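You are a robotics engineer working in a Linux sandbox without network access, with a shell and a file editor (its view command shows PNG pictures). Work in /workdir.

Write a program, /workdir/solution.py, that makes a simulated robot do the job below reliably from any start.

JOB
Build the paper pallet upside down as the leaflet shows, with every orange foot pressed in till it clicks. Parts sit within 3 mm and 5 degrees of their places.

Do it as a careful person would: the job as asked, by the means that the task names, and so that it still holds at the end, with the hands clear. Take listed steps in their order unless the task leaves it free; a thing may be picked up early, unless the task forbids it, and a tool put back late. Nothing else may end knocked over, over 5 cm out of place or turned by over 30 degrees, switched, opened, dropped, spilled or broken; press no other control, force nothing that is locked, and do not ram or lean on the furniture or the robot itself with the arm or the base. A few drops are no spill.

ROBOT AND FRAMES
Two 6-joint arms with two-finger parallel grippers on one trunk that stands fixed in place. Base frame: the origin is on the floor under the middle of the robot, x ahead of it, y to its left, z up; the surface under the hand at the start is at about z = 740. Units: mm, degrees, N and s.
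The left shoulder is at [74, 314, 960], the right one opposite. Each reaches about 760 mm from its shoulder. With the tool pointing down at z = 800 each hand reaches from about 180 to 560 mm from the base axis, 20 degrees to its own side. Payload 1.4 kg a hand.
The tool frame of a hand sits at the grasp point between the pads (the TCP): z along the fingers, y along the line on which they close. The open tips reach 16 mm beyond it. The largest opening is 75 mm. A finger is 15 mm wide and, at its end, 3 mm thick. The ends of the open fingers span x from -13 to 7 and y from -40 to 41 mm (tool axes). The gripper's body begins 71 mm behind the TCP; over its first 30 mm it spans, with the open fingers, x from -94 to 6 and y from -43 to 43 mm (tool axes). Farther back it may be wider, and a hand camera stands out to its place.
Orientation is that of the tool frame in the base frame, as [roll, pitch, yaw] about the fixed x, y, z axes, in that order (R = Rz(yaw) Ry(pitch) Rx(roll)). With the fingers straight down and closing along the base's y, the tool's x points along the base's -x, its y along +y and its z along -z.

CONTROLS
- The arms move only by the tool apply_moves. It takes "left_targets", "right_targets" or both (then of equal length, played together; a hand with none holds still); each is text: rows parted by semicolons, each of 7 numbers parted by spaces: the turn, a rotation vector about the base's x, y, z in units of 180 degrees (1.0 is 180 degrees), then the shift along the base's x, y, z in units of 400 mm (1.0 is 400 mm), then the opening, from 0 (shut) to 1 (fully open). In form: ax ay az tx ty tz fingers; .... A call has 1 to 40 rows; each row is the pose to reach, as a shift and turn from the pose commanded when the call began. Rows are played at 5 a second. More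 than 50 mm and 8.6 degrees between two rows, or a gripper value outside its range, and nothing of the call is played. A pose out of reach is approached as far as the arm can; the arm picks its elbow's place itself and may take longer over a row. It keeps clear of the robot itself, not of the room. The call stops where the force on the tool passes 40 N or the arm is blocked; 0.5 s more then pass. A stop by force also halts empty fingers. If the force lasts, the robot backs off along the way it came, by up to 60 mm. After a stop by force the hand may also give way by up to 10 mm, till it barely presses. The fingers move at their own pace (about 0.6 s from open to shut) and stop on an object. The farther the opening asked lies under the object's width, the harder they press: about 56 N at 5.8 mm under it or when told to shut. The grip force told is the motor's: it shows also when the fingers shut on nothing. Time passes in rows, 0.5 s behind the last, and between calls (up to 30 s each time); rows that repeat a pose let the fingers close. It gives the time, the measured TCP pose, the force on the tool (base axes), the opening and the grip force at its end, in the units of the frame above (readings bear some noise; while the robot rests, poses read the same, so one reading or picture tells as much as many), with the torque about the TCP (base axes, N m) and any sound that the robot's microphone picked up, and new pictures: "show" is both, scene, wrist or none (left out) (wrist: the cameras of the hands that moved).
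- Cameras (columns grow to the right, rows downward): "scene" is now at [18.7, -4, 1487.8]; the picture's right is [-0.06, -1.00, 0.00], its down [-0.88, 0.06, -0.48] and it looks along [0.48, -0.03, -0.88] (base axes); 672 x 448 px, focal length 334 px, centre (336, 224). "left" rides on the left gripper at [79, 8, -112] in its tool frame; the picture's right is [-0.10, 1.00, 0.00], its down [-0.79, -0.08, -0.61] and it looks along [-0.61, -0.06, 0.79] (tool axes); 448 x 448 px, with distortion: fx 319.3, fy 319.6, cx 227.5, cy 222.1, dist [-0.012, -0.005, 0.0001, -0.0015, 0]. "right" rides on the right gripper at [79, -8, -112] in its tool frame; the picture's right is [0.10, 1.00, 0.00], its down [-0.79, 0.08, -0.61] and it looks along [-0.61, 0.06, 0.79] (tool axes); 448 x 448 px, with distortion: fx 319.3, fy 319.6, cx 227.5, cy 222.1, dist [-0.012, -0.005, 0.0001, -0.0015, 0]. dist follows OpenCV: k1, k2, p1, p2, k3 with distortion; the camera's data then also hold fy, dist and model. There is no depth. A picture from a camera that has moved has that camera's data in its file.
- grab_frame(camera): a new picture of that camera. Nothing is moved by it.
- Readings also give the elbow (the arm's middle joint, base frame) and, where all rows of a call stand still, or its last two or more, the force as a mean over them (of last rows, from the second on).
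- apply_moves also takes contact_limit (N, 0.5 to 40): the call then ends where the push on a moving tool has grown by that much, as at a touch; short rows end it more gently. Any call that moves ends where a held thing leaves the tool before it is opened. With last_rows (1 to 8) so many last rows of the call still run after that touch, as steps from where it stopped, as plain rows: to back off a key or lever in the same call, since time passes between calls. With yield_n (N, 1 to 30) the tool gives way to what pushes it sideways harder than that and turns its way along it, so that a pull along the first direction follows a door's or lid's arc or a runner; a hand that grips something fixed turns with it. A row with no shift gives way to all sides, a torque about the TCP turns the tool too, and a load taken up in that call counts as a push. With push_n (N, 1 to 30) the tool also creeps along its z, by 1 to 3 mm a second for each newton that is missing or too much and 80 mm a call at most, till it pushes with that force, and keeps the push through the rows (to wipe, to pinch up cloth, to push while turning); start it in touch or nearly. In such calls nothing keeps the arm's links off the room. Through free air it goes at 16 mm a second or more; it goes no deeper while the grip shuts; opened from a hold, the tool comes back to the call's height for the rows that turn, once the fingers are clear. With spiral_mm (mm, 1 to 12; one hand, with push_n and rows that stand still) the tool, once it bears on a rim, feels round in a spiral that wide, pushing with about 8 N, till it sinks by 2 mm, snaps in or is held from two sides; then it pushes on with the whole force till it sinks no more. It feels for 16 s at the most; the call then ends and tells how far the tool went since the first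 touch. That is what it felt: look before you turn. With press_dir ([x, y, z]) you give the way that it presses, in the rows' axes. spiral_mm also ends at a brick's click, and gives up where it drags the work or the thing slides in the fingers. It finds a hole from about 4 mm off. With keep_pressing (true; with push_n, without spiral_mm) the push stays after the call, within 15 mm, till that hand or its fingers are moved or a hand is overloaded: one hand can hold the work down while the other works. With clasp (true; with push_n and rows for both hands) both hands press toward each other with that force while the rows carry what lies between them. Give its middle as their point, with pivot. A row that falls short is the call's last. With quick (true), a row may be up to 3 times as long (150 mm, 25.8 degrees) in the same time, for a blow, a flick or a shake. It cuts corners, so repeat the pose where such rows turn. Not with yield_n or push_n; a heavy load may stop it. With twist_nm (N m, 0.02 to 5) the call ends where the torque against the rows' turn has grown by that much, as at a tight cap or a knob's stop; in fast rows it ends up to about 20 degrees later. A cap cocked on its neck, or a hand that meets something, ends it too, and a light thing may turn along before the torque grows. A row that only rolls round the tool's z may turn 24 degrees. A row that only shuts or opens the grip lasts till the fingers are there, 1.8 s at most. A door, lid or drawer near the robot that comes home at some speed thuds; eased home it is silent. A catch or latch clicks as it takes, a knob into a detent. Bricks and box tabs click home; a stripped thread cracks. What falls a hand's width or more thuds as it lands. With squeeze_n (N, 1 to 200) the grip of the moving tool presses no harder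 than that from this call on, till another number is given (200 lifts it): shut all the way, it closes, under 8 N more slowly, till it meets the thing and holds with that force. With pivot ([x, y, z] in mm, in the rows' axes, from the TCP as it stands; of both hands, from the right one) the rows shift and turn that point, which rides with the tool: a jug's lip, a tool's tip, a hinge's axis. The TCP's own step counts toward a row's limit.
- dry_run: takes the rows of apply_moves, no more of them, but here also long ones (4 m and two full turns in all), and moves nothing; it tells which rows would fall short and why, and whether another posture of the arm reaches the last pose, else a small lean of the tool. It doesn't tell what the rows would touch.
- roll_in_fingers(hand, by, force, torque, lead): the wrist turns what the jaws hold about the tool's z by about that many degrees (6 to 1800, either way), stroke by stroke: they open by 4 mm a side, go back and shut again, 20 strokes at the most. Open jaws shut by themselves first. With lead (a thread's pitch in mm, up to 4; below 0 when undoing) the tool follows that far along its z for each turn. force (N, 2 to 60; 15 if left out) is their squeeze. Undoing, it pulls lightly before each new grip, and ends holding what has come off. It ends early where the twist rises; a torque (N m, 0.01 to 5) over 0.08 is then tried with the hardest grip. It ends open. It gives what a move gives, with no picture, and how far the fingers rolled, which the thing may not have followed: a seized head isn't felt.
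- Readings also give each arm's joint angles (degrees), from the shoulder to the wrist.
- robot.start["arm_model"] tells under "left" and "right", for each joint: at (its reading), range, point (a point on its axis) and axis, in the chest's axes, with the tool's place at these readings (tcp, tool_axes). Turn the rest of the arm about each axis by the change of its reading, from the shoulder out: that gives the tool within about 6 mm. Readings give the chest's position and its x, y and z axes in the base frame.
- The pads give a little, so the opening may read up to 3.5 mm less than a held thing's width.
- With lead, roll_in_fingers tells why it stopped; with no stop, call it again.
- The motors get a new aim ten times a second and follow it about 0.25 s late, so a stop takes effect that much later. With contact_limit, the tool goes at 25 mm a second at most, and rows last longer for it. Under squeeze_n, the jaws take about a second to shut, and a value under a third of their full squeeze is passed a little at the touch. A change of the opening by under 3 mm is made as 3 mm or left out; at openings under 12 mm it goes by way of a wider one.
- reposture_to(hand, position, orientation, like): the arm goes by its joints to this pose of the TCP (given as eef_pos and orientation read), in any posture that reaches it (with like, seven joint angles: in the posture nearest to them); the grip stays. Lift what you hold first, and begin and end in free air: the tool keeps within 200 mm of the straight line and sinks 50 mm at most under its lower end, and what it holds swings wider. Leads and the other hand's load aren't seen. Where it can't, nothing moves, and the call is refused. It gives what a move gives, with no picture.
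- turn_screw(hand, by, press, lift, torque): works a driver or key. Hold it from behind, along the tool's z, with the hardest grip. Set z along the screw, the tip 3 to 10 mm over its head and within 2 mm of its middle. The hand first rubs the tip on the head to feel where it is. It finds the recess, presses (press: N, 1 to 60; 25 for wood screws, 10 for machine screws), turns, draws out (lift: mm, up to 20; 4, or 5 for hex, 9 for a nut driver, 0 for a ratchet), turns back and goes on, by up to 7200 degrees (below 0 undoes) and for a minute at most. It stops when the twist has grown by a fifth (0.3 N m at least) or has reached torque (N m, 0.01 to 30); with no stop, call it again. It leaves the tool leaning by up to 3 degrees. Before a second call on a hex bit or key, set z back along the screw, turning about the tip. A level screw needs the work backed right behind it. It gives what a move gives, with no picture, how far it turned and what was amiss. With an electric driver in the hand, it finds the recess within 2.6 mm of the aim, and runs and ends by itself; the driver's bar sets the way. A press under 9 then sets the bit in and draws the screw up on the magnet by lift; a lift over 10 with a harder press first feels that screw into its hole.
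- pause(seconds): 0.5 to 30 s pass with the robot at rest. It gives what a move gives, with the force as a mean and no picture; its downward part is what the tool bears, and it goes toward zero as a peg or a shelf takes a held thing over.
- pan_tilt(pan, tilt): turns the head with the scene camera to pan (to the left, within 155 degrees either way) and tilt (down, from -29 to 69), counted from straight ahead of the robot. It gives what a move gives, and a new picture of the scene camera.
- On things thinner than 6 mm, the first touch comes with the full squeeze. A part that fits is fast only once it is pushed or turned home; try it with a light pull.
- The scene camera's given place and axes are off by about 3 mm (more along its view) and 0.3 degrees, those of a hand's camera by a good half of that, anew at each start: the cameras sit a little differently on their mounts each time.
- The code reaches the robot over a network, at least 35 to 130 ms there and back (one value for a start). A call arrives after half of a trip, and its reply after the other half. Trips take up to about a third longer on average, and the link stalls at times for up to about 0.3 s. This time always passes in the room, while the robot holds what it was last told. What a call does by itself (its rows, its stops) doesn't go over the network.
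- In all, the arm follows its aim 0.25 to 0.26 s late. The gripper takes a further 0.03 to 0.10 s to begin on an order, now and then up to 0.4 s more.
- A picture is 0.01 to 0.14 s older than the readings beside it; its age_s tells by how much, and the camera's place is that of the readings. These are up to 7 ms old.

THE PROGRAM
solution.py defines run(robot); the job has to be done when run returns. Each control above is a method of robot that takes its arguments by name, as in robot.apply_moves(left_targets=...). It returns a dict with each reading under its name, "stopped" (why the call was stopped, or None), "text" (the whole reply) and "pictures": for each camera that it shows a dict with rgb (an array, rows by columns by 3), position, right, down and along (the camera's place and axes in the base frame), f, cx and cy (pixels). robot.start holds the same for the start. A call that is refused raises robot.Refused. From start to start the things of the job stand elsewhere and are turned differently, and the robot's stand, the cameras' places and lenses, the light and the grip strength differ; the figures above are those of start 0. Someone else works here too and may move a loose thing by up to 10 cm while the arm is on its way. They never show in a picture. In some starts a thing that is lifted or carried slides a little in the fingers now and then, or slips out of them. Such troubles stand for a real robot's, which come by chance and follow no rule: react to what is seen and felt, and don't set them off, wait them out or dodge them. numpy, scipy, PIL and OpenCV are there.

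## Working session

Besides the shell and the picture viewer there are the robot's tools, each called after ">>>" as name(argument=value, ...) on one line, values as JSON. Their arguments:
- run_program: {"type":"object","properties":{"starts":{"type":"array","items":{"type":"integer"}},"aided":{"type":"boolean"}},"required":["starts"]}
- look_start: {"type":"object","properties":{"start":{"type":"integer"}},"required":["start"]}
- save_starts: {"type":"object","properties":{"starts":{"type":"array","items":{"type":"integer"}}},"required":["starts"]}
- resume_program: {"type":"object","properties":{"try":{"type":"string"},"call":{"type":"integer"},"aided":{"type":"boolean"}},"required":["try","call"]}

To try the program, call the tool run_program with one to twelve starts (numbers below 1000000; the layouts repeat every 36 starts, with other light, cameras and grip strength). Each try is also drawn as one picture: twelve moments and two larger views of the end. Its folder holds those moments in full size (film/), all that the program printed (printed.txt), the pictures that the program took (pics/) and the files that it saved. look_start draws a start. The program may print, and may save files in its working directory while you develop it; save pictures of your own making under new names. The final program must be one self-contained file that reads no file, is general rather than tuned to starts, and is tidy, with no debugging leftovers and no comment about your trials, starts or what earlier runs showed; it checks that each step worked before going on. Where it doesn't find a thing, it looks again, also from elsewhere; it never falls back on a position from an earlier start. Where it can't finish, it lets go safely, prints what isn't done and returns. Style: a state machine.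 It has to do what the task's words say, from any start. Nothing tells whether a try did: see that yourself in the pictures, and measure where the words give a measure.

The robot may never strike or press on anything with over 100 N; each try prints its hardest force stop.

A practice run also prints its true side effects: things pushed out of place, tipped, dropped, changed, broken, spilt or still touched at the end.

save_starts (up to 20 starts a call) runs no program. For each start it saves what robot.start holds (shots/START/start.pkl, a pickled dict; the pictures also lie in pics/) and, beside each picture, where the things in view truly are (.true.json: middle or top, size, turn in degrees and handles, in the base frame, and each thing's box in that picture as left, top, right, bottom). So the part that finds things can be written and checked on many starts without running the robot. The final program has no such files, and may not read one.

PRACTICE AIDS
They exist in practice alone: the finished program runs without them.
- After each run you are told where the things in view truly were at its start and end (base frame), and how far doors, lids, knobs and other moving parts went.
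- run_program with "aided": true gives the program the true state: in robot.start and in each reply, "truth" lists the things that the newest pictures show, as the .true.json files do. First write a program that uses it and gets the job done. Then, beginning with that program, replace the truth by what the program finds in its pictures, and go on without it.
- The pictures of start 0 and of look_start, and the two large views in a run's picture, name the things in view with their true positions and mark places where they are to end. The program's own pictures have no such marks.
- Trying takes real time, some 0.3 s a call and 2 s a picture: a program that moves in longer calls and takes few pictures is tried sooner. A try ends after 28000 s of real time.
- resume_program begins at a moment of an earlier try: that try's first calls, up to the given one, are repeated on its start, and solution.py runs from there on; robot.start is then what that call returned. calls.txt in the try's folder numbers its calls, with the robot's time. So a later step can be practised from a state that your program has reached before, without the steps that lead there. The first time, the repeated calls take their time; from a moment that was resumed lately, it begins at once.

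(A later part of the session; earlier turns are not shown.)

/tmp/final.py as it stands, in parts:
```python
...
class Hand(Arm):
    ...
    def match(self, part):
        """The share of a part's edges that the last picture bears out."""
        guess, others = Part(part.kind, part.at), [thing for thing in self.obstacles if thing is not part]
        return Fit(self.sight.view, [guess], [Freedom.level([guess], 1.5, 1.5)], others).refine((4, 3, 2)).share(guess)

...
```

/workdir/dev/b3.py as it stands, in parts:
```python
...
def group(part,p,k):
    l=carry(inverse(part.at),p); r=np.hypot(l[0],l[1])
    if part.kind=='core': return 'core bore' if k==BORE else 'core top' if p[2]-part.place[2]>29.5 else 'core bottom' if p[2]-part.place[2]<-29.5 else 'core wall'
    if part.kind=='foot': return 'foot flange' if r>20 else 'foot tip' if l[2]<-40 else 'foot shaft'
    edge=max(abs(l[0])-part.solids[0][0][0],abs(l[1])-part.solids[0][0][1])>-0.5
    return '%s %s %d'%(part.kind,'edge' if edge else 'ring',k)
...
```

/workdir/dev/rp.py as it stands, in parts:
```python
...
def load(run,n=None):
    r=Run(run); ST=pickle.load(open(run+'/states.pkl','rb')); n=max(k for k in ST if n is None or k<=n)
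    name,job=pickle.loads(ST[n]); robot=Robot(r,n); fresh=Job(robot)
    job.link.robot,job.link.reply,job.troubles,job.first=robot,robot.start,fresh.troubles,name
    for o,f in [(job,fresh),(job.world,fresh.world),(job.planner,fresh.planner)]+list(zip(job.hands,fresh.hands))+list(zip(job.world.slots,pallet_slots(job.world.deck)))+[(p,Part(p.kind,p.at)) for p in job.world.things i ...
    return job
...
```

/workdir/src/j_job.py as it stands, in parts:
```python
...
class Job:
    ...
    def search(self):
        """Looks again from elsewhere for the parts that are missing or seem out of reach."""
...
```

>>> resume_program(try="053_start396", call=269, aided=true)

```text
start 396: the program ran to its end; ended at 531 s after 2 calls; force stops 0; side effects: none; picture: runs/061_start396/film.png
truly, at the start (base frame, mm): pallet deck middle [468.0, -40.0, 750.0], turned -93.0 degrees; pallet core middle [314.0, 221.0, 770.0], turned 81.0 degrees; pallet core middle [288.0, 304.0, 770.0], turned 159.0 degrees; pallet core middle [381.0, 388.0, 770.0], turned 161.0 degrees; pallet core middle [370.0, 298.0, 770.0], turned -54.0 degrees; pallet core middle [478.0, 524.0, 770.0], turned -45.0 degrees; pallet core middle [548.0, 346.0, 770.0], turned -180.0 degrees; pallet runner middle [432.0, -293.0, 748.0], turned -90.0 degrees; pallet runner middle [464.0, -391.0, 748.0], turned -89.0 degrees; pallet foot middle [514.0, 221.0, 781.0], turned -81.0 degrees; pallet foot middle [764.0, 263.0, 761.0], turned -40.0 degrees; pallet foot middle [448.0, 383.0, 761.0], turned 170.0 degrees; pallet foot middle [587.0, 256.0, 761.0], turned -177.0 degrees; pallet foot middle [764.0, 421.0, 761.0], turned 126.0 degrees
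truly, at the end (base frame, mm): pallet deck middle [468.0, -39.0, 750.0], turned -93.0 degrees; pallet core middle [570.0, -205.0, 780.0], turned 116.0 degrees; pallet core middle [578.0, -44.0, 780.0], turned 171.0 degrees; pallet core middle [358.0, -33.0, 780.0], turned -64.0 degrees; pallet core middle [585.0, 115.0, 780.0], turned -92.0 degrees; pallet core middle [349.0, -193.0, 780.0], turned 151.0 degrees; pallet runner middle [460.0, -199.0, 812.0], turned -93.0 degrees; pallet runner middle [468.0, -39.0, 812.0], turned -93.0 degrees; pallet runner middle [475.0, 120.0, 812.0], turned 88.0 degrees; pallet foot middle [366.0, 126.0, 793.0], turned -105.0 degrees; pallet foot middle [764.0, 263.0, 761.0], turned -40.0 degrees; pallet foot middle [556.0, 133.0, 839.0], turned -104.0 degrees; pallet foot middle [587.0, 256.0, 761.0], turned -177.0 degrees; pallet foot middle [764.0, 421.0, 761.0], turned 126.0 degrees; pallet leaflet middle [785.0, -15.0, 873.0], turned -85.0 degrees
heard None time 530.4 [581.3, 117.1, 879.1] [-170.8, 57.3, -179.2] [0.9, -0.3, 1.5] 64.3 [21.2, 32.6, 0.0, 104.2, -14.1, 99.4, 11.8]
scene pallet runner [460.0, -199.0, 812.0] 0 {'yaw': -93.0, 'foot_top_z': [804.0, 820.0]}
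scene pallet runner [468.0, -39.0, 812.0] 0 {'yaw': -93.0, 'foot_top_z': [804.0, 820.0]}
scene pallet runner [475.0, 120.0, 812.0] 0 {'yaw': 88.0, 'foot_top_z': [804.0, 820.0]}
scene pallet foot [556.0, 133.0, 839.0] 81 {'yaw': -104.0, 'foot_top_z': [803.0, 876.0]}
left pallet runner [460.0, -199.0, 812.0] 0 {'yaw': -93.0, 'foot_top_z': [804.0, 820.0]}
left pallet runner [468.0, -39.0, 812.0] 0 {'yaw': -93.0, 'foot_top_z': [804.0, 820.0]}
left pallet runner [475.0, 120.0, 812.0] 0 {'yaw': 88.0, 'foot_top_z': [804.0, 820.0]}
left pallet foot [556.0, 133.0, 839.0] 81 {'yaw': -104.0, 'foot_top_z': [803.0, 876.0]}
```

```bash
cd /workdir; grep -n "def compare" -A22 dev/*.py | head -80; cat dev/lg.py; grep -n -m1 -A45 "PLAN foot.*slot" runs/052_start221/log.txt | cut -c1-220
```

```text
dev/harness.py:27:def compare(hand, part):
dev/harness.py-28-    shift = _to_mine(hand.world); t = _near(part, shift)
dev/harness.py-29-    if t: say('      truth', t['centre'], 'tilt', t['tilt'], 'mine-truth', part.place - shift - t['centre'], 'my tilt %.1f' % angle_between(part.axis, UP), 'deck', _TDECK[0]['centre'][:2], _TDECK[0]['yaw'])
dev/harness.py:30:def compare_world(world):
dev/harness.py-31-    if not _TRUTH[0]: return
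dev/harness.py-32-    shift = _to_mine(world); bad = []
dev/harness.py-33-    for p in world.parts:
dev/harness.py-34-        t = _near(p, shift)
dev/harness.py-35-        if t is None or np.linalg.norm(p.place - shift - t['centre']) > 6: bad.append((p.kind, p.place.round().tolist(), t and (t['centre'], t['tilt'])))
dev/harness.py-36-    say('   world', _TDECK[0]['centre'], _TDECK[0]['yaw'], shift[:2], 'missing', [world.missing(k) for k in STEPS], 'bad', bad)
dev/harness.py-37-import sys as _sys, types as _types, os as _os
dev/harness.py-38-_mod = _sys.modules['sol'] = _types.ModuleType('sol'); _STATES = {}; _own = Part.__module__
dev/harness.py-39-for _k, _v in list(globals().items()):
dev/harness.py-40-    if isinstance(_v, type) and _v.__module__ == _own: _v.__module__ = 'sol'; setattr(_mod, _k, _v)
dev/harness.py-41-RESUME = None
dev/harness.py-42-def checkpoint(job, state):
dev/harness.py-43-    if state.__name__ not in ('plan', 'press'): return
dev/harness.py-44-    keep = job.link.robot, job.link.reply, job.troubles, [h.sight for h in job.hands]
dev/harness.py-45-    job.link.robot = job.link.reply = job.troubles = job.failed = None
dev/harness.py-46-    for h in job.hands: h.sight = None
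dev/harness.py-47-    _STATES[_N[0]] = _pickle.dumps((state.__name__, job))
dev/harness.py-48-    job.link.robot, job.link.reply, job.troubles = keep[:3]
dev/harness.py-49-    for h, s in zip(job.hands, keep[3]): h.sight = s
dev/harness.py-50-def _patch(old, new):
dev/harness.py-51-    for k, v in vars(new).items(): vars(old).setdefault(k, v)
dev/harness.py-52-def resumed(robot):
--
dev/rp.py:6:def compare(*a): pass
dev/rp.py:7:def compare_world(*a): pass
dev/rp.py-8-class Done(BaseException): pass
dev/rp.py-9-class Robot:
dev/rp.py-10-    class Refused(Exception): pass
dev/rp.py-11-    def __init__(s,r,n):
dev/rp.py-12-        s.r,s.n,s.until=r,n,n
dev/rp.py-13-        s.start=[c[2] for c in r.C[:n] if 'left_eef_pos' in c[2]][-1]
dev/rp.py-14-    def __getattr__(s,name):
dev/rp.py-15-        def call(**a):
dev/rp.py-16-            if s.n>=s.until: s.asked=(name,a); raise Done()
dev/rp.py-17-            c=s.r.C[s.n]; s.n+=1
dev/rp.py-18-            assert c[0]==name,(s.n,c[0],name)
dev/rp.py-19-            x=dict(c[2]); x.setdefault('stopped',None)
dev/rp.py-20-            if name=='grab_frame': x['pictures']={a['camera']:s.r.pic(s.n)}
dev/rp.py-21-            return x
dev/rp.py-22-        return call
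dev/rp.py-23-def _patch(old,new):
dev/rp.py-24-    for k,v in vars(new).items(): vars(old).setdefault(k,v)
dev/rp.py-25-def load(run,n=None):
dev/rp.py-26-    r=Run(run); ST=pickle.load(open(run+'/states.pkl','rb')); n=max(k for k in ST if n is None or k<=n)
dev/rp.py-27-    name,job=pickle.loads(ST[n]); robot=Robot(r,n); fresh=Job(robot)
dev/rp.py-28-    job.link.robot,job.link.reply,job.troubles,job.first=robot,robot.start,fresh.troubles,name
dev/rp.py-29-    for o,f in [(job,fresh),(job.world,fresh.world),(job.planner,fresh.planner)]+list(zip(job.hands,fresh.hands))+list(zip(job.world.slots,pallet_slots(job.world.deck)))+[(p,Part(p.kind,p.at)) for p in job.world.things if p.kind in SOLIDS]: _patch(o,f)
# compact seat log:  lg.py RUN [from] [to]
import sys,re
L=open(sys.argv[1]+'/log.txt').read().splitlines(); a=int(sys.argv[2]) if len(sys.argv)>2 else 0; b=int(sys.argv[3]) if len(sys.argv)>3 else 1e9
sq=lambda s:re.sub(r'\[ ','[',re.sub(r'\s+',' ',s)).replace('.0,',',').replace('.0]',']').replace('. ',' ').replace(' ]',']')
for i,l in enumerate(L):
    m=re.match(r'(\d+) ',l)
    if not m: print(l); continue
    if not a<=int(m.group(1))<=b: continue
    if re.search('PLAN|TROUBLE|PRESSED|CALL|tight|lost|refound|found in|hover|peck| way |down|again|Error',l):
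        l=re.sub(r' error .*','',l); t=L[i+1] if i+1<len(L) and 'truth' in L[i+1] else ''
        t=re.search(r'truth (\[.*?\]) tilt (\d+) mine-truth (\[.*?\])',t)
        print(sq(l+(' | T%s t%s e%s'%t.groups() if t else ''))[:230])
556:288 PLAN foot left [487.4 416.1 761. ] -> [469.1 -90.9 829. ] slot a35 l-54 s0 k0 3.1
557-288 == sight
558-290    look f30/35 f77/80 f25/25 [ 0.7  0.7 -1.2 -0.1 -0.1  0. ]
559-290 == take
560-290    found [-3.1 -1.   0.   0.   0.   0.7] gap 3.4
561-292    look f20/28 f65/76 f16/16 [-0.3  1.   0.  -0.1 -0.   0.1]
562-293    approach [ 0.4 -2.2 -1. ]
563-294    gripped 46.8
564-296       fit 0.98 [47.] [ 0.1 -0.2 -0.1 -0.6  0.  -0.5]
565-296    look f36/40 f6/7 f25/25 [ 0.3  0.3  0.   0.1 -0.2 -0. ]
566-296 == seat
567-298       fit 0.96 [54.] [ 0.9 -2.1  1.4  0.1  0.1 -0. ]
568-298    look d4/4 r3/4 r55/55 c3/3 [-2.2 -1.6 -0.4  0.1  0.1 -0.4]
569-298    way [0. 0. 0.] [0. 0. 0.]
570-298    room 24.7 0.0
571-300       fit 0.85 [54.] [ 0.4  0.2 -1.   0.6  0.8 -0. ]
572-300    look d6/6 r28/31 r51/51 c5/5 [ 1.5  1.3  0.3 -0.  -0.1  0.2]
573-300    hover 0 miss [ 2.7  5.7 -1.1  0.8  1.2  0. ] error [ 0.6  3.  -0.6  0.3  0.6  0.3] [0.4 0.8 1.4]
574-300       truth [478.0, -83.0, 863.0] tilt 0 mine-truth [-0.6  0.2  0.9] my tilt 1.5 deck [363.0, -90.0] -88.0
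575-300    room 25.7 0.0
576-302       fit 0.87 [55.] [ 0.1 -0.4  0.1  0.2  0.3 -0. ]
577-302    look d6/6 r24/28 r53/53 c5/6 [ 0.1  0.1 -0.2 -0.  -0.  -0. ]
578-302    hover 1 miss [-0.2 -0.  -0.1  0.8  0.9 -0. ] error [ 0.4  3.3 -0.7  0.6  0.6  0.3] [ 0.8 -0.5  1.9]
579-302       truth [474.0, -88.0, 864.0] tilt 1 mine-truth [ 0.3 -0.4  0.8] my tilt 1.2 deck [363.0, -90.0] -88.0
580-304       fit 0.97 [38.] [ 0.4 -0.2  0.3 -0.2 -0.3  0. ]
581-304    look d4/4 r27/32 r53/53 c6/7 [-0.1 -0.2  0.1  0.1  0.  -0. ]
582-304    peck 1 [ 0.5  0.8 19.9  0.4  0.1 -0. ] [19.9] [ 0.6 -0.2  2.2]
583-304       truth [474.0, -86.0, 848.0] tilt 1 mine-truth [ 0.3 -0.5  0.9] my tilt 0.4 deck [363.0, -90.0] -88.0
584-307 == check
585-308    look d9/9 f20/21 r12/14 r61/61 c8/8 [-0.2  0.4 -1.3  0.1  0.1  0. ]
586-308       fit 0.89 [29.9] [-0.5  0.6  0.3  0.   0.  -0. ]
587-308       truth [473.0, -86.0, 793.0] tilt 0 mine-truth [ 4.2 -3.2 -1.7] my tilt 0.0 deck [363.0, -90.0] -88.0
588-308 == survey
589-310 deck 2.096203308795964 0.9672131147540983
590-310    world [363.0, -90.0, 750.0] -88.0 [-3.2 -3.9] missing [0, 0, 0] bad [('core', [470.0, -92.0, 780.0], ([477.0, -246.0, 780.0], 0))]
591-310 == plan
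592-310 PLAN foot left [542.3 310.  761. ] -> [465.3  69.1 829. ] slot a35 l-54 s0 k0 1.7
593-310 == sight
594-312    look f76/79 f76/78 f16/18 [ 0.1 -0.6 -1.2 -0.3  0.  -0. ]
595-312 == take
596-312    found [-1.4  1.1  0.  -0.  -0.  -0.3] gap 8.0
597-314    look f42/45 f72/76 [-0.1  0.6  0.1 -0.2 -0.1  0.1]
598-315    approach [ 0.2 -1.5 -0.5]
599-316    gripped 46.8
600-318       fit 1.0 [43.] [-0.3 -0.9 -0.5 -0.3 -0.  -0.4]
601-318    look f67/77 f5/5 [ 0.  -0.  -0.6 -0.   0.  -0. ]
```

>>> resume_program(try="053_start396", call=265, aided=true)

```text
start 396: the program ran to its end; ended at 525 s after 2 calls; force stops 0; side effects: pp foot2 is still touched; pp foot2 does not stay where it was left; picture: runs/062_start396/film.png
truly, at the start (base frame, mm): pallet deck middle [468.0, -40.0, 750.0], turned -93.0 degrees; pallet core middle [314.0, 221.0, 770.0], turned 81.0 degrees; pallet core middle [288.0, 304.0, 770.0], turned 159.0 degrees; pallet core middle [381.0, 388.0, 770.0], turned 161.0 degrees; pallet core middle [370.0, 298.0, 770.0], turned -54.0 degrees; pallet core middle [478.0, 524.0, 770.0], turned -45.0 degrees; pallet core middle [548.0, 346.0, 770.0], turned -180.0 degrees; pallet runner middle [432.0, -293.0, 748.0], turned -90.0 degrees; pallet runner middle [464.0, -391.0, 748.0], turned -89.0 degrees; pallet foot middle [514.0, 221.0, 781.0], turned -81.0 degrees; pallet foot middle [764.0, 263.0, 761.0], turned -40.0 degrees; pallet foot middle [448.0, 383.0, 761.0], turned 170.0 degrees; pallet foot middle [587.0, 256.0, 761.0], turned -177.0 degrees; pallet foot middle [764.0, 421.0, 761.0], turned 126.0 degrees
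truly, at the end (base frame, mm): pallet deck middle [467.0, -39.0, 750.0], turned -93.0 degrees; pallet core middle [570.0, -205.0, 780.0], turned 117.0 degrees; pallet core middle [578.0, -44.0, 780.0], turned 171.0 degrees; pallet core middle [358.0, -33.0, 780.0], turned -64.0 degrees; pallet core middle [586.0, 116.0, 780.0], turned -92.0 degrees; pallet core middle [349.0, -194.0, 780.0], turned 151.0 degrees; pallet runner middle [460.0, -199.0, 812.0], turned -93.0 degrees; pallet runner middle [468.0, -39.0, 812.0], turned -93.0 degrees; pallet runner middle [476.0, 121.0, 812.0], turned 87.0 degrees; pallet foot middle [365.0, 126.0, 793.0], turned -102.0 degrees; pallet foot middle [764.0, 263.0, 761.0], turned -40.0 degrees; pallet foot middle [587.0, 116.0, 868.0], turned -154.0 degrees; pallet foot middle [587.0, 256.0, 761.0], turned -177.0 degrees; pallet foot middle [764.0, 421.0, 761.0], turned 126.0 degrees; pallet leaflet middle [785.0, -15.0, 873.0], turned -85.0 degrees
heard None time 524.8 [578.5, 115.3, 910.7] [-172.3, 55.6, 179.3] [0.3, 0.0, 2.2] 46.3 [21.6, 29.3, 0.0, 99.8, -4.5, 99.5, 11.8]
scene pallet runner [460.0, -199.0, 812.0] 0 {'yaw': -93.0, 'foot_top_z': [804.0, 820.0]}
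scene pallet runner [468.0, -39.0, 812.0] 0 {'yaw': -93.0, 'foot_top_z': [804.0, 820.0]}
scene pallet runner [476.0, 121.0, 812.0] 0 {'yaw': 87.0, 'foot_top_z': [804.0, 820.0]}
scene pallet foot [587.0, 116.0, 868.0] 10 {'yaw': -154.0, 'foot_top_z': [821.0, 914.0]}
left pallet runner [460.0, -199.0, 812.0] 0 {'yaw': -93.0, 'foot_top_z': [804.0, 820.0]}
left pallet runner [468.0, -39.0, 812.0] 0 {'yaw': -93.0, 'foot_top_z': [804.0, 820.0]}
left pallet runner [476.0, 121.0, 812.0] 0 {'yaw': 87.0, 'foot_top_z': [804.0, 820.0]}
left pallet foot [587.0, 116.0, 868.0] 10 {'yaw': -154.0, 'foot_top_z': [821.0, 914.0]}
```

```bash
cd /workdir; ls runs | sed 's/_.*//' | sort | uniq -c | tail -22 | tr '\n' ';'; cat > dev/ft.py <<'E'
# foot hover/peck statistics
import sys,re,glob,numpy as np
rows=[]
for f in sorted(sum([glob.glob('runs/%s_*/log.txt'%b) for b in sys.argv[1:]],[])):
    L=open(f).read().splitlines(); kind=None
    for i,l in enumerate(L):
        m=re.match(r'(\d+) PLAN (\w+) (\w+).* l(-?\d+)',l)
        if m: kind,lean=m.group(2),int(m.group(4))
        m=re.match(r'(\d+)\s+(hover|peck) (\d+) (.*)',l)
        if m and kind=='foot' and 'truth' in L[i+1]:
            t=re.search(r'truth \[(.*?)\] tilt (\d+) mine-truth \[(.*?)\] my tilt ([\d.]+)',L[i+1])
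            if not t: continue
            z=float(t.group(1).split(',')[2]); e=np.array(t.group(3).split(),float)
            rows.append((f[5:-8],int(m.group(1)),m.group(2),int(m.group(3)),lean,z,int(t.group(2)),float(t.group(4)),e))
P=[r for r in rows if r[2]=='peck']
print(len(rows),len(P))
print('true tilt at peck',np.bincount([min(r[6],20) for r in P]))
print('z at peck',np.percentile([r[5] for r in P],[0,5,50,95,99,100]))
for r in P:
    if r[6]>5 or r[5]>855: print(*r)
E
python dev/ft.py 044 045 046 047 048 049 050 051 052 054
```

```text
      1 031;      1 032;     12 033;      8 038;      1 039;      1 040;     12 041;     12 042;     12 049;     10 050;      8 051;     12 052;     12 053;      2 054;      1 055;      1 056;      1 057;      1 058;      1 059;      1 060;      1 061;      1 062;473 158
true tilt at peck [53 86 13  1  2  1  0  1  1]
z at peck [839.   846.   849.   851.   853.43 859.  ]
049_start215 513 peck 1 -18 849.0 8 2.6 [ 1.4 -7.7 -2.2]
052_start223 259 peck 6 -12 859.0 7 0.3 [ 0.1 -1.  -0.1]
```

```bash
cd /workdir; python dev/ft.py 033 038 041 042 | tail -20; python dev/lg.py runs/052_start223 236 275
```

```text
709 230
true tilt at peck [ 80 118  26   3   1   2]
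z at peck [842. 846. 849. 851. 852. 859.]
041_start150 317 peck 3 -12 859.0 5 2.0 [-0.2 -2.2  0.2]
238 again [-1.9 -2.6 -1.4]
243 way [0 0 0.] [0 0 0.]
245 hover 0 miss [1.9 0 1.9 -0.1 0.1 -0] | T[323, 72, 867] t0 e[-0.5 -0.8 -0.1]
247 hover 1 miss [-1.9 1.6 -0.3 -0 0.5 0] | T[320, 73, 864] t1 e[-1 -0.4 0.7]
249 hover 2 miss [-2.2 1.2 0.1 0.1 0.9 0] | T[321, 71, 864] t1 e[-2.1 1.2 1.1]
251 hover 3 miss [3.8 -2.4 -0.9 -1.1 -1.8 -0] | T[324, 70, 864] t3 e[-0.9 -0.2 0.1]
253 hover 4 miss [-2.9 1.1 1.1 0.2 1.2 -0] | T[321, 72, 865] t1 e[-2.5 0.5 1.1]
255 hover 5 miss [2.9 -2.2 -0.6 -1.2 -1.6 0] | T[323, 71, 865] t3 e[-0.7 -0.7 -0.7]
257 hover 6 miss [-1.9 1.6 0.6 0.2 1 0] | T[321, 72, 865] t1 e[-1.7 0.9 0.5]
259 peck 6 [4.7 -2.3 29.9 -0.3 0 0] [29.9] [1.6 -1.7 8.5] | T[325, 71, 859] t7 e[0.1 -1 -0.1]
261 hover 7 miss [-4 5.1 1.2 2.4 3.5 -0] | T[318, 73, 865] t7 e[-0.8 0.3 1.1]
263 hover 8 miss [-2.9 1.3 0.6 1.4 2.6 -0] | T[319, 70, 864] t3 e[-1.3 0.5 1.6]
265 hover 9 miss [-1.3 0.9 -0.8 -0.2 0.6 0] | T[319, 71, 863] t1 e[-1.3 0.1 1.2]
267 peck 9 [-0.4 1.6 20.8 -1.7 -1.4 0] [20.8] [0.7 0.1 1.9] | T[318, 71, 850] t1 e[0.7 -0.5 -0.2]
273 PLAN foot left [562.6 199.7 761] -> [344.1 -11.2 801] a35 l30 s0 k0 3.3
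```

```bash
cd /workdir; grep -h "foot match" runs/0{49,50,51,52,54}_*/log.txt | awk '{print $4, $5}' | sort -n | head -14 | tr '\n' ';'; echo; grep -h "foot match" runs/0{49,50,51,52,54}_*/log.txt | wc -l; grep -h "found in slot foot" runs/0{33,38,41,42,49,50,51,52,54}_*/log.txt | cut -c1-120 | head -30; sed -n 1,26p dev/harness.py; grep -n "class Run" -A22 dev/*.py | head -40
```

```text
0.6948356807511737 foot;0.726851851851852 foot;0.7982062780269058 foot;0.8290598290598291 foot;0.8918918918918919 foot;0.9 foot;0.9061032863849766 foot;0.9103139013452916 foot;0.9107981220657276 foot;0.9147727272727273 foot;0.9147727272727273 foot;0.9156118143459916 foot;0.9166666666666666 foot;0.9166666666666666 foot;
84
370 found in slot foot [334.7  28.6 791. ] [112.2  38.9]
372 found in slot foot [334.6  27.3 791. ] [109.4  38.9]
376 found in slot foot [ 382.9 -192.3  791. ] [52.1  5.4]
378 found in slot foot [ 382.  -192.9  791. ] [62.2  5.3]
380 found in slot foot [ 383.5 -192.3  791. ] [56.7 13.9]
382 found in slot foot [ 383.5 -192.3  791. ] [60.7  5.4]
384 found in slot foot [ 382.  -192.8  791. ] [67.8  5.3]
386 found in slot foot [ 383.5 -192.2  791. ] [53.9 11.1]
388 found in slot foot [ 383.5 -192.2  791. ] [52.1  8.1]
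390 found in slot foot [ 381.7 -193.1  791. ] [56.7  5.3]
392 found in slot foot [ 383.5 -192.1  791. ] [56.7  8.3]
394 found in slot foot [ 383.5 -192.1  791. ] [57.9  5.4]
396 found in slot foot [ 381.7 -192.9  791. ] [67.8  5.3]
398 found in slot foot [ 383.5 -192.2  791. ] [53.9  8.3]
400 found in slot foot [ 383.5 -192.2  791. ] [60.7  8.1]
753 found in slot foot [596.4 -30.5 791. ] [109.3  22. ]
249 found in slot foot [226.7 -89.8 791. ] [35.2  4. ]
498 found in slot foot [ 544.3 -125.7  791. ] [115.   25.6]
522 found in slot foot [519.8  18.9 791. ] [106.4  38.5]
632 found in slot foot [ 562.2 -101.4  791. ] [110.6  17.8]


import pickle as _pickle, time as _time, traceback as _tb
np.set_printoptions(precision=1, suppress=True, linewidth=200)
_LOG = open('log.txt', 'w'); _N = [0]; _NOTES = []; _TRUTH = [None]; _T0 = _time.time(); _CALLS = []; _CAM = [None]
def say(*a): print(_N[0], *a, file=_LOG, flush=True)
def logcall(name, arguments, reply):
    _N[0] += 1
    if name == 'grab_frame': _TRUTH[0] = reply.get('truth'); _CAM[0] = arguments['camera']
    extra = {k: v for k, v in reply.items() if not k.startswith(('left_', 'right_', 'chest', 'head ')) and 'allow' not in k and 'mean force' not in k
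             and k not in ('text', 'time', 'pictures', 'truth', 'taken', 'stops so far') and not k.startswith('stopped in') and v}
    if extra: say('   CALL', name, {k: v for k, v in arguments.items() if 'targets' not in k}, extra)
    _CALLS.append((name, arguments, {k: v for k, v in reply.items() if k not in ('pictures', 'text')}))
def note(tag, view, fit):
    d = getattr(fit, 'debug', None)
    _NOTES.append(dict(n=_N[0], cam=_CAM[0], tag=tag, camera=view.camera.copy(), parts=[(p.kind, p.at.copy()) for p in fit.parts], free=np.packbits(view.free),
                       px=None if d is None else view.pixels(d[0]).astype(np.float32), found=None if d is None else d[4], off=None if d is None else d[5].astype(np.float32)))
_TDECK = [None]
def _to_mine(world):
    for t in _TRUTH[0] or []:
        if t['name'] == 'pallet deck': _TDECK[0] = t
    t = _TDECK[0]
    return np.zeros(3) if t is None else np.r_[world.deck.place[:2] - t['centre'][:2], 0]
def _near(part, shift):
    ts = [t for t in _TRUTH[0] or [] if t['name'] == 'pallet ' + part.kind]
    return min(ts, key=lambda t: np.linalg.norm(part.place - shift - t['centre'])) if ts else None
dev/rv.py:3:class Run:
dev/rv.py-4-    def __init__(s,d):
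dev/rv.py-5-        s.d=d; s.N,s.C=pickle.load(open(d+'/notes.pkl','rb'))
dev/rv.py-6-        files=sorted([f for f in glob.glob(d+'/pics/*.png') if '/000_' not in f],key=lambda f:int(f.split('/')[-1].split('_')[0]))
dev/rv.py-7-        s.F=dict(zip([k+1 for k,c in enumerate(s.C) if c[0] in('grab_frame','pan_tilt')],files))
dev/rv.py-8-    def pic(s,n):
dev/rv.py-9-        p=json.load(open(s.F[n][:-3]+'json')); p['rgb']=cv2.imread(s.F[n])[:,:,::-1]; return p
dev/rv.py-10-    def get(s,note):
dev/rv.py-11-        v=View(s.pic(note['n'])); v.camera=note['camera'].copy(); v.free=np.unpackbits(note['free'])[:v.free.size].reshape(v.free.shape).copy()
dev/rv.py-12-        return v,[Part(k,a.copy()) for k,a in note['parts']]
dev/rv.py-13-    def note(s,n,tag): return [x for x in s.N if x['n']==n and x['tag']==tag][-1]
dev/rv.py-14-def draw(v,fit,sc=2.0):
dev/rv.py-15-    im=np.clip(255*(v.rgb[:,:,::-1]/255)**.75,0,255).astype(np.uint8); im=cv2.resize(im,None,fx=sc,fy=sc,interpolation=cv2.INTER_CUBIC).copy()
dev/rv.py-16-    if hasattr(fit,'debug'):
dev/rv.py-17-        for p,fo,o in zip(v.pixels(fit.debug[0]),fit.debug[4],fit.debug[5]):
dev/rv.py-18-            cv2.circle(im,tuple(np.round(((p+.5)*sc-.5)*8).astype(int).tolist()),8,(0,0,255) if not fo else (0,255,255) if abs(o)>1 else (0,255,0),-1,cv2.LINE_AA,3)
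dev/rv.py-19-    return im
dev/rv.py-20-def sheet(ims,n=None):
dev/rv.py-21-    n=n or min(len(ims),int(1800/ims[0].shape[1])); ims=list(ims)
dev/rv.py-22-    while len(ims)%n: ims.append(ims[0]*0)
dev/rv.py-23-    cv2.imwrite('/workdir/dev/a.png',np.vstack([np.hstack(ims[i:i+n]) for i in range(0,len(ims),n)]))
```

```bash
cd /workdir; grep -l "found in slot foot \[ 383.5" runs/*/log.txt; cat > dev/fl.py <<'E'
# estimated heights at foot pecks and the descent read in the glide after
import sys,re,glob,pickle,numpy as np
R=[]
for f in sorted(sum([glob.glob('runs/%s_*/log.txt'%b) for b in sys.argv[1:]],[])):
    try: N,C=pickle.load(open(f[:-7]+'notes.pkl','rb'))
    except Exception: continue
    L=open(f).read().splitlines(); kind=None
    if not L or not L[0].startswith('0 '): continue
    for i,l in enumerate(L):
        m=re.match(r'(\d+) PLAN (\w+) (\w+).* l(-?\d+)',l)
        if m: kind,side,lean=m.group(2),m.group(3),int(m.group(4))
        m=re.match(r'(\d+)\s+peck (\d+) \[.*?\] \[(.*?)\]',l)
        if m and kind=='foot':
            n=int(m.group(1)); h=float(m.group(3))
            if n>=len(C): continue
            p=[c[2][side+'_eef_pos'] for c in C[n-3:n+1] if side+'_eef_pos' in c[2]]
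            R.append((h,p[-2][2]-p[-1][2],lean,f,n))
h=np.array([r[0] for r in R]); d=np.array([r[1] for r in R]); ok=h<26
print(len(R),'heights',np.percentile(h[ok],[0,5,50,95,99,100]),np.sort(h)[-12:])
print('end height',np.percentile((h-d)[ok],[0,5,50,95,99,100]),np.sort((h-d)[ok])[-10:].round(1))
E
python dev/fl.py 033 038 041 042 049 050 051 052 054
```

```text
runs/042_start116/log.txt
388 heights [10.1   17.275 20.45  22.5   23.645 25.2  ] [23.3 23.4 23.4 23.5 23.5 23.6 23.9 24.  24.6 25.2 29.9 30.2]
end height [-8.7   -3.375  0.4    2.675  4.015 21.3  ] [ 3.2  3.3  3.3  3.3  3.8  4.   4.1  5.1  6.4 21.3]
```

```bash
cd /workdir; cat >> dev/fl.py <<'E'
for r in R:
    if r[0]<26 and (r[0]-r[1]>5 or r[0]>24): print(r)
E
python dev/fl.py 033 038 041 042 049 050 051 052 054 | tail -4;  python dev/lg.py runs/042_start116 366 410 | cut -c1-200
```

```text
end height [-8.7   -3.375  0.4    2.675  4.015 21.3  ] [ 3.2  3.3  3.3  3.3  3.8  4.   4.1  5.1  6.4 21.3]
(19.7, 14.599999999999909, -18, 'runs/038_start179/log.txt', 368)
(25.2, 3.8999999999999773, -54, 'runs/042_start200/log.txt', 508)
(24.6, 18.200000000000045, -54, 'runs/042_start210/log.txt', 237)
366 hover 0 miss [2.4 -1.3 0.8 0.7 -0.6 0] | T[384, -196, 866] t0 e[1.6 -0.1 -0.2]
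368 hover 1 miss [0.1 1.4 -0.3 0.2 -0.3 0] | T[382, -193, 865] t1 e[1.6 0.2 -0.3]
370 peck 1 [1 1.7 21.7 0.2 -0.3 0] [21.7] [0.9 -0.7 1.7] | T[383, -193, 851] t1 e[1.5 0.7 -0.3]
374 TROUBLE a foot is not where it was let go
376 found in slot foot [382.9 -192.3 791] [52.1 5.4]
378 found in slot foot [382 -192.9 791] [62.2 5.3]
380 lost foot [380.8 -193.6 791] [36.] [14.]
380 found in slot foot [383.5 -192.3 791] [56.7 13.9]
382 lost foot [382.7 -191.9 791] [35.] [15.]
382 found in slot foot [383.5 -192.3 791] [60.7 5.4]
384 found in slot foot [382 -192.8 791] [67.8 5.3]
386 lost foot [380.6 -193.5 791] [36.] [13.]
386 found in slot foot [383.5 -192.2 791] [53.9 11.1]
388 lost foot [383.2 -192.2 791] [35.] [11.]
388 found in slot foot [383.5 -192.2 791] [52.1 8.1]
390 found in slot foot [381.7 -193.1 791] [56.7 5.3]
392 lost foot [381.2 -193.2 791] [36.] [15.]
392 found in slot foot [383.5 -192.1 791] [56.7 8.3]
394 lost foot [383.1 -192.3 791] [35.] [16.]
394 found in slot foot [383.5 -192.1 791] [57.9 5.4]
396 found in slot foot [381.7 -192.9 791] [67.8 5.3]
398 lost foot [380.1 -193.1 791] [36.] [14.]
398 found in slot foot [383.5 -192.2 791] [53.9 8.3]
400 lost foot [382.7 -192.1 791] [35.] [15.]
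400 found in slot foot [383.5 -192.2 791] [60.7 8.1]
407 CALL apply_moves {} {'heard': 'snap'}
409 PRESSED [382.2 127.8 791] True ['snap']
```

```bash
cd /workdir; python dev/lg.py runs/042_start200 486 560 | cut -c1-200; awk '$1>=500 && $1<=513' runs/042_start200/log.txt | cut -c1-200; python dev/lg.py runs/042_start210 225 243 | cut -c1-200
```

```text
486 PLAN foot left [440.8 283.6 761.1] -> [445.3 62.6 829] slot a35 l-54 s0 k0 1.3
493 again [0.6 -2.5 -10.6]
498 way [0 0 0.] [0 0 0.]
502 hover 0 miss [0.1 3.9 -2.6 1.2 1 -0] | T[441, 71, 860] t0 e[-0.9 8.2 2.4]
506 hover 1 miss [0.2 -0.2 -0.1 0.3 -0 0] | T[441, 68, 862] t1 e[-1.6 7.9 2.9]
508 peck 1 [3 -6.1 25.2 0.2 0.2 -0] [25.2] [0.1 0.4 3.4] | T[442, 64, 852] t2 e[0.2 6.2 2.2]
512 TROUBLE a foot is not where it was let go
514 lost core [445.1 61.6 780] seated 0.660117878192534
514 lost runner [333.6 62 812] [129.] [17.]
514 lost foot [223.7 60.3 791] [18.] [0.]
514 lost foot [225.2 -214.6 781] [79.] [43.]
514 PLAN core left [441.1 89.7 782] -> [445.1 62.5 780] slot a16 l32 s0 k0 1.5
518 TROUBLE a core lies otherwise than planned
521 lost core [224.3 59 780] seated 0.8468899521531098
521 lost foot [226 -214.3 781] [79.] [44.]
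521 PLAN foot left [229.2 87.6 801] -> [440 300 761.] a35 l36 s0 k0 1.1
527 TROUBLE the deck is not where it was
534 CALL apply_moves {} {'heard': 'snap'}
536 PRESSED [447.5 -97.5 791] True ['snap']
500       fit 0.85 [54.] [ 0.3 -0.1 -0.2  0.5  0.3  0. ]
500    look IMPLAUSIBLE r39/43 c0/1 [ 0.6  0.2  0.5  0.  -0.1  0.1]
502       fit 0.85 [52.] [-0.  -0.2 -0.2  0.5  0.3 -0. ]
502    look r39/43 c0/1 [ 0.6 -0.7  1.2  0.3 -0.1  0.3]
502    hover 0 miss [ 0.1  3.9 -2.6  1.2  1.  -0. ] error [ 0.5  2.6 -1.5  0.2  0.2  0.5] [0.  0.9 2.1]
502       truth [441.0, 71.0, 860.0] tilt 0 mine-truth [-0.9  8.2  2.4] my tilt 1.5 deck [333.0, -87.0] -88.0
502    room 23.2 0.0
504       fit 0.85 [54.] [ 0.2 -0.3  0.2 -0.3 -0.2 -0. ]
504    look IMPLAUSIBLE r38/43 c0/1 [ 0.3  0.   0.1  0.1 -0.   0. ]
506       fit 0.87 [54.] [-0.1 -0.  -0.1  0.1  0.1 -0. ]
506    look IMPLAUSIBLE r38/43 c0/1 [ 0.6 -0.6  1.1  0.3 -0.1  0.2]
506    hover 1 miss [ 0.2 -0.2 -0.1  0.3 -0.   0. ] error [ 0.6  2.6 -1.4  0.4  0.1  0.4] [0.4 1.  2. ]
506       truth [441.0, 68.0, 862.0] tilt 1 mine-truth [-1.6  7.9  2.9] my tilt 0.3 deck [333.0, -87.0] -88.0
508       fit 0.85 [39.] [ 0.  -0.1 -0.4  0.2  0.1 -0. ]
508    look r36/42 c0/0 f11/17 [ 0.2 -1.3  1.1  0.7  0.4  0.2]
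508    peck 1 [ 3.  -6.1 25.2  0.2  0.2 -0. ] [25.2] [0.1 0.4 3.4]
508       truth [442.0, 64.0, 852.0] tilt 2 mine-truth [0.2 6.2 2.2] my tilt 0.3 deck [333.0, -87.0] -88.0
511 == check
512    look d4/4 r58/68 c3/3 [-0.  -0.8  0.4  0.  -0.1 -0.1]
512       fit 0.0 [17.] [0. 0. 0. 0. 0. 0.]
512       fit 0.18 [22.] [ 3.4  1.8 -4.9 -1.8  3.1 -0. ]
512       fit 0.13 [23.] [ 2.5  4.3 -3.6 -4.5  2.   0. ]
512       fit 0.0 [18.] [0. 0. 0. 0. 0. 0.]
512       fit 0.0 [18.] [0. 0. 0. 0. 0. 0.]
512       fit 0.0 [18.] [0. 0. 0. 0. 0. 0.]
512       fit 0.0 [32.] [0. 0. 0. 0. 0. 0.]
512       fit 0.03 [34.] [-0.  -0.3  1.9 -0.8  0.   0. ]
512       fit 0.0 [32.] [0. 0. 0. 0. 0. 0.]
512 TROUBLE a foot is not where it was let go
512 == recover
512 == survey
226 again [0.9 -0.1 2.2]
231 way [0 0 0.] [0 0 0.]
233 hover 0 miss [2.3 -0.1 5.8 -0.6 0.4 0] | T[316, -187, 869] t2 e[2.9 -2.7 1.8]
235 hover 1 miss [-0.3 0.5 0 -0.4 0 0] | T[313, -186, 864] t2 e[3.3 -3.4 1]
237 peck 1 [0.3 -0.6 24.6 -0.7 -0 0] [24.6] [0.3 0.6 1.7] | T[313, -186, 853] t2 e[3.7 -4.6 0.6]
243 PLAN foot left [493.8 221.3 761] -> [422.9 49.2 801] a35 l-78 s0 k0 4.5
```

```bash
cd /workdir; cat dev/pr.py; python dev/pr.py runs/0{49,52,54}_* | tail -40 | cut -c1-220
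```

```text
# press statistics: pr.py RUNS
import sys,re,numpy as np
vec=lambda s:np.array(s.replace(',',' ').split(),float)
ok=bad=0
for d in sys.argv[1:]:
    F=[];A=[]
    for l in open(d+'/log.txt'):
        if '== press' in l: F=[];A=[];C=''
        m=re.search(r'force (\d+) \[(.*?)\] \[(.*?)\]',l)
        if m: F.append((int(m.group(1)),vec(m.group(2)),vec(m.group(3))))
        m=re.search(r'(approach|again) \[(.*?)\]',l)
        if m: A.append(vec(m.group(2)))
        if 'CALL' in l and 'snap' not in l: C=l.strip()[-90:]
        m=re.search(r'^(\d+) PRESSED \[(.*?)\] (\w+)',l)
        if m:
            if m.group(3)=='True': ok+=1
            else:
                bad+=1
                print(d[5:],m.group(1),vec(m.group(2))[:2].round(),'n',len(F),*(['first',F[0][2].round(),'last',F[-1][0],F[-1][1].round(),F[-1][2].round()] if F else []),C)
print(ok,bad)
049_start116 717 [595. -31.] n 1 first [-9. -6. -0.] last 12 [-3. -2.  9.] [-9. -6. -0.] 
049_start206 441 [ 324. -127.] n 1 first [-9. -5. -5.] last 12 [-1.  1. 12.] [-9. -5. -5.] 
049_start206 449 [ 544. -128.] n 1 first [-11.  -3.  -8.] last 12 [-0.  0. 15.] [-11.  -3.  -8.] 
049_start206 482 [ 324. -127.] n 1 first [-9. -3. -5.] last 12 [ 1.  0. 14.] [-9. -3. -5.] 
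049_start212 541 [359. 137.] n 1 first [-8.  5. -4.] last 12 [-0.  2. 15.] [-8.  5. -4.] 
049_start214 495 [520.  19.] n 1 first [-7.  7. -2.] last 12 [-2.  0. 15.] [-7.  7. -2.] 
049_start218 466 [362. 230.] n 1 first [-11.   4.  -2.] last 12 [-1. -0. 18.] [-11.   4.  -2.] 
049_start218 482 [353.  71.] n 1 first [-8.  6. -2.] last 12 [-1.  0. 16.] [-8.  6. -2.] 
049_start218 501 [344. -89.] n 1 first [-8. -8. -4.] last 12 [-0. -1. 14.] [-8. -8. -4.] 
049_start218 510 [ 564. -101.] n 2 first [-7. -3. -5.] last 16 [-2. -1. 17.] [-8. -3. -7.] 
049_start218 617 [344. -89.] n 1 first [-9. -7. -4.] last 12 [-0. -0. 16.] [-9. -7. -4.] 
049_start218 625 [344. -89.] n 1 first [-9. -6. -3.] last 12 [ 0. -0. 16.] [-9. -6. -3.] 
049_start218 644 [ 565. -101.] n 1 first [-14.  -4.  -7.] last 12 [ 2.  1. 16.] [-14.  -4.  -7.] 
049_start218 652 [ 565. -101.] n 1 first [-11.  -4.  -6.] last 12 [ 0. -0. 14.] [-11.  -4.  -6.] 
156 14
```

```bash
cd /workdir; cat > dev/pq.py <<'E'
import sys,re,numpy as np
vec=lambda s:np.array(s.replace(',',' ').split(),float)
R=[]
for d in sys.argv[1:]:
    F=[]
    for l in open(d+'/log.txt'):
        if '== press' in l: F=[]
        m=re.search(r'force (\d+) \[(.*?)\] \[(.*?)\]',l)
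        if m: F.append((int(m.group(1)),vec(m.group(2)),vec(m.group(3))))
        m=re.search(r'^(\d+) PRESSED \[(.*?)\] (\w+)',l)
        if m and F: R.append((d[5:],int(m.group(1)),vec(m.group(2))[:2].round(),m.group(3),F))
ok=[r for r in R if r[3]=='True']
print(len(R),len(ok),'commanded',np.unique([r[4][-1][0] for r in ok],return_counts=True))
print('read',np.percentile([np.linalg.norm(r[4][-1][1]) for r in ok],[0,5,50,95,100]))
print('side',np.percentile([np.linalg.norm(r[4][-1][2][:2]) for r in ok],[0,5,50,95,100]))
print('down',np.percentile([r[4][-1][2][2] for r in ok],[0,5,50,95,100]))
for r in R:
    o=r[4][-1][2]
    if len(r[4])>1 and (np.linalg.norm(o[:2])>11 or o[2]<-10 or r[3]!='True'): print(*r[:4],[(f[0],round(np.linalg.norm(f[1])),f[2].round().astype(int).tolist()) for f in r[4]])
E
python dev/pq.py runs/0{41,42,49,52,54}_* | cut -c1-260
```

```text
304 279 commanded (array([12, 16, 18, 20, 24]), array([ 85, 159,   6,  25,   4]))
read [13.70620298 16.71056325 20.02723146 22.92694818 24.51387362]
side [ 3.88973007  4.75173651  7.40270221 10.41315185 14.35687988]
down [-12.3   -6.53  -2.3    0.8    2.9 ]
041_start124 609 [ 618. -126.] True [(12, 16, [-7, -2, -6]), (18, 18, [-6, -3, -9]), (24, 23, [-7, -2, -12])]
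042_start206 520 [545.  32.] False [(12, 12, [-7, 5, -4]), (16, 14, [-8, 5, -5]), (20, 17, [-8, 5, -6])]
049_start218 510 [ 564. -101.] False [(12, 13, [-7, -3, -5]), (16, 17, [-8, -3, -7])]
052_start222 479 [493. 124.] True [(12, 15, [-10, 6, -3]), (16, 19, [-10, 6, -4])]
054_start404 638 [598. 125.] True [(12, 13, [-10, 6, -3]), (16, 17, [-11, 6, -4]), (20, 21, [-11, 6, -5])]
```

```bash
cd /workdir; cp -r src src_053; cat dev/ed.py; grep -n "def share" -A8 src/d_view.py; grep -n "def best_fit" -A22 src/d_view.py; grep -n "def count" -A4 src/d_view.py; cat src/f_survey.py | sed -n 60,175p
```

```text
def sub(p,old,new,n=1):
    p='/workdir/'+(p if '.' in p else 'src/'+p+'.py'); s=open(p).read(); assert old in s,(p,old); open(p,'w').write(s.replace(old,new,n))
def between(p,a,b,new):
    p='/workdir/'+(p if '.' in p else 'src/'+p+'.py'); s=open(p).read(); i=s.index(a); j=s.index(b,i) if b else len(s); open(p,'w').write(s[:i]+new+s[j:])
284:    def share(self, part):
285-        """The share of the part's visible edges that were matched."""
286-        number = self.parts.index(part)
287-        return self.matched[number] / max(self.shown[number], 8)
288-
289-    def count(self, part):
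290-        return self.matched[self.parts.index(part)]
291-
292-    def contradicts(self, part):
301:def best_fit(view, part, freedoms, screens):
302-    """Fits one part with ever wider freedoms till it matches, searching for the last; gives the share matched."""
303-    start, best, hits = part.at, (0.0, part.at), 0
304-    for freedom in freedoms:
305-        part.at = start
306-        fit = Fit(view, [part], [freedom], screens)
307-        share = (fit.search() if freedom is freedoms[-1] else fit).refine((5, 4, 3, 2, 2)).share(part)
308-        say("      fit", round(share, 2), fit.shown, twist_between(start, part.at))  #DEV
309-        if share > max(best[0] + 0.07, 0.6 if freedom is freedoms[-1] else 0.45) and fit.hits > 1.13 * hits:
310-            best, hits = (share, part.at), fit.hits
311-            note("part", view, fit)  #DEV
312-        if best[0] > 0.8:
313-            break
314-    part.at = best[1]
315-    return best[0]
289:    def count(self, part):
290-        return self.matched[self.parts.index(part)]
291-
292-    def contradicts(self, part):
293-        """Whether much of the part should be in sight, and isn't there."""
class Survey:
    """Finds the parts in one picture: outlines are matched with the colours, then fitted to the edges."""

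    def __init__(self, view, outline):
        self.view = view
        self.card = ramp(view.warmth, -0.05, 0.2)
        orange = (view.redness > 0.53).astype(np.uint8)
        self.orange = ramp(view.redness, 0.2, 0.5) * widened(orange, 2)
        self.bleached = view.sunlit * widened(orange & (view.rgb[..., 0] > 130), 12)
        rows, columns = np.indices(view.free.shape)[:, ::2, ::2]
        inside = depth_inside(outline, view.on_level(np.c_[columns.ravel(), rows.ravel()], TABLE)) > 0
        self.table = cv2.resize(inside.reshape(rows.shape).astype(np.uint8), view.free.shape[::-1]) & view.free

    def leaflet(self):
        """The leaflet, from the strip of white that stands up from the back of the table; or None."""
        view, pitch, best = self.view, 4, (0.3, None, None)
        white = ramp(view.warmth, -0.15, 0) * np.maximum(ramp(view.warmth, 0.52, 0.38), view.burnt) * self.table
        strip = np.pad(np.ones((int(LEAFLET_WIDTH / pitch), 6), np.float32), ((6, 6), (6, 0)), constant_values=-0.7)
        for yaw in np.arange(-24, 24.1, 1.5):
            grid = level_grid(np.zeros(3), 600, pitch)[:, 150:] @ rot_z(yaw).T + [400, 0, TABLE]
            cover = cv2.matchTemplate(view.sample(white.astype(np.float32), view.pixels(grid)), strip, cv2.TM_CCORR)
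            _, most, _, (column, row) = cv2.minMaxLoc(cover / (strip > 0).sum())
            if most > best[0]:
                best = (most, grid[row + len(strip) // 2, column + 6], rot_z(yaw) @ rot_y(LEAFLET_LEAN))
        _, foot, turn = best
        if foot is None:
            return None
        half = np.array([20, LEAFLET_WIDTH / 2 + 15, LEAFLET_HEIGHT / 2 + 5])
        return Part("leaflet", pose(foot + turn @ [16, 0, LEAFLET_HEIGHT / 2], turn), [(half, 0.0, False)])

    def evidence(self, kind, known):
        """Per pixel: 1 where it looks like an unknown part of this kind, -1 where it can't be one."""
        if kind == "foot":
            bare = self.view.shape_of(hull for part in known for hull in part.hulls()) == 0
            evidence = (2 * np.maximum(self.orange, 0.9 * self.bleached * bare) - 1) * self.table
        else:
            evidence = (2 * self.card * (1 - self.orange) - 1 + self.orange) * self.table
        for part in sorted(known, key=lambda part: part.kind != "deck"):
            covered = widened(self.view.shape_of(part.hulls()), 1) > 0
            if part.kind == "deck" and kind != "foot" and covered.any():
                evidence[covered] = self._against_deck(kind, part, covered)[covered]
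            elif part.kind == kind or kind != "foot":
                evidence[covered] = TAKEN
            elif part.kind == "leaflet":
                evidence[covered] = np.minimum(evidence[covered], 0.05)
        return evidence.astype(np.float32)

    def _against_deck(self, kind, deck, covered):
        """On the deck, runners show as duller and lighter card, and cores as duller card with a dark bore."""
        view = self.view
        duller = ramp(np.median(view.redness[covered]) - view.redness, 0.02, 0.07)
        lighter = view.light - np.median(view.light[covered])
        looks = duller * (ramp(lighter, 0.0, 0.2) if kind == "runner" else ramp(-lighter, -0.25, -0.1))
        looks = np.maximum(looks, ramp(-lighter, 0.55, 0.85) * (kind == "core"))
        empty = [hole for hole in np.c_[HOLES, np.zeros(6)] if shows_floor(view, carry(deck.at, hole))]
        mouth = circle(RECESS_DEPTH * UP, RECESS_RADIUS + 2, 16, 0)[:, :3]
        mouths = view.shape_of(carry(deck.at, hole + mouth) for hole in empty)
        top = view.shape_of([deck.hulls()[0][1::2]])
        return np.where((mouths > 0) | (cv2.erode(top, np.ones((3, 3))) == 0), -0.1, 1.8 * looks - 0.8)

    def matches(self, kind, evidence, place):
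        """Resting parts near this place whose outlines cover the evidence well, each with how well."""
        view, half = self.view, SOLIDS[kind][0][0]
        size = np.linalg.norm(half) + 45
        pitch, level = size / 45, place + half.min() * UP
        patch = view.sample(evidence, view.pixels(level_grid(level, size + 0.8 * np.linalg.norm(half) + 15, pitch)))
        taken, found = (np.abs(patch - TAKEN) < 0.01).astype(np.float32), []
        for at, odd in resting_poses(kind, place):
            shape = np.zeros((91, 91), np.float32)
            for hull in Part(kind, at).hulls():
                cast = view.eye + (hull - view.eye) * ((level[2] - view.eye[2]) / (hull[:, 2:] - view.eye[2]))
                paint(shape, (cast - level)[:, :2] / pitch + 45, 1)
            inner = cv2.matchTemplate(patch, shape, cv2.TM_CCORR)
            around = cv2.matchTemplate(patch, widened(shape, 2) - shape, cv2.TM_CCORR)
            _, top, _, spot = cv2.minMaxLoc(inner - 0.6 * around)
            shift = (np.array(spot) - (len(inner) - 1) / 2) * pitch
            area = (shape * (1 - 0.6 * taken[spot[1]:spot[1] + 91, spot[0]:spot[0] + 91])).sum()
            found.append((top * (1 - odd), Part(kind, shifted(at, np.r_[shift, 0])), inner[spot[::-1]] / area - odd))
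        return [match[1:] for match in sorted(found, key=lambda match: -match[0])[:6 if kind == "foot" else 3]]

    def likeliest(self, kind, evidence, place, known):
        """The part near this place that suits colours and edges best, and how well, up to 1."""
        best = (None, 0.0)
        for part, cover in self.matches(kind, evidence, place):
            if cover > 0.3:
                slack = 10 if kind in ("deck", "runner") else 4
                fit = Fit(self.view, [part], [Freedom.level([part], slack, 5)], known).refine((4, 3, 2))
                best = max(best, (part, 0.6 * fit.share(part) + 0.4 * cover), key=lambda match: match[1])
        return best

    def beneath(self, pixel, known):
        """The point of the table or the deck on which a part that is seen at this pixel rests."""
        low, high = (self.view.on_level([pixel], level + 22)[0] - 22 * UP for level in (TABLE, DECK_TOP))
        return high if any(part.kind == "deck" and part.distance(high - 5 * UP) < 0 for part in known) else low

    def find(self, kind, known, doubted=()):
        """The likeliest part of this kind besides the known things, or None. At doubted places it has to be plain."""
        view, evidence = self.view, self.evidence(kind, known)
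        blobs = (cv2.GaussianBlur(evidence, (0, 0), 1.2) > 0.25).astype(np.uint8)
        blobs = cv2.morphologyEx(blobs, cv2.MORPH_CLOSE, np.ones((5, 5)))
        thickness, best = cv2.distanceTransform(blobs, cv2.DIST_L2, 3), (None, 0.52)
        for _ in range(12):
            _, thickest, _, seed = cv2.minMaxLoc(thickness)
            if thickest < 2 or best[1] > 0.8:
                break
            place = self.beneath(seed, known)
            part, quality = self.likeliest(kind, evidence, place, known)
            middle = self.beneath(view.pixels(part.place), known) if part else place
            if abs(middle[2] - place[2]) > 1:
                part, quality = self.likeliest(kind, evidence, middle, known)
            if part:
                quality -= 0.12 * sum(np.linalg.norm(part.place - spot) < 40 for spot in doubted)
                best = max(best, (part, quality), key=lambda match: match[1])
            cv2.circle(thickness, seed, int(1.5 * thickest) + 4, 0, -1)
        self.last = best[1]  #DEV
        return best[0]
```

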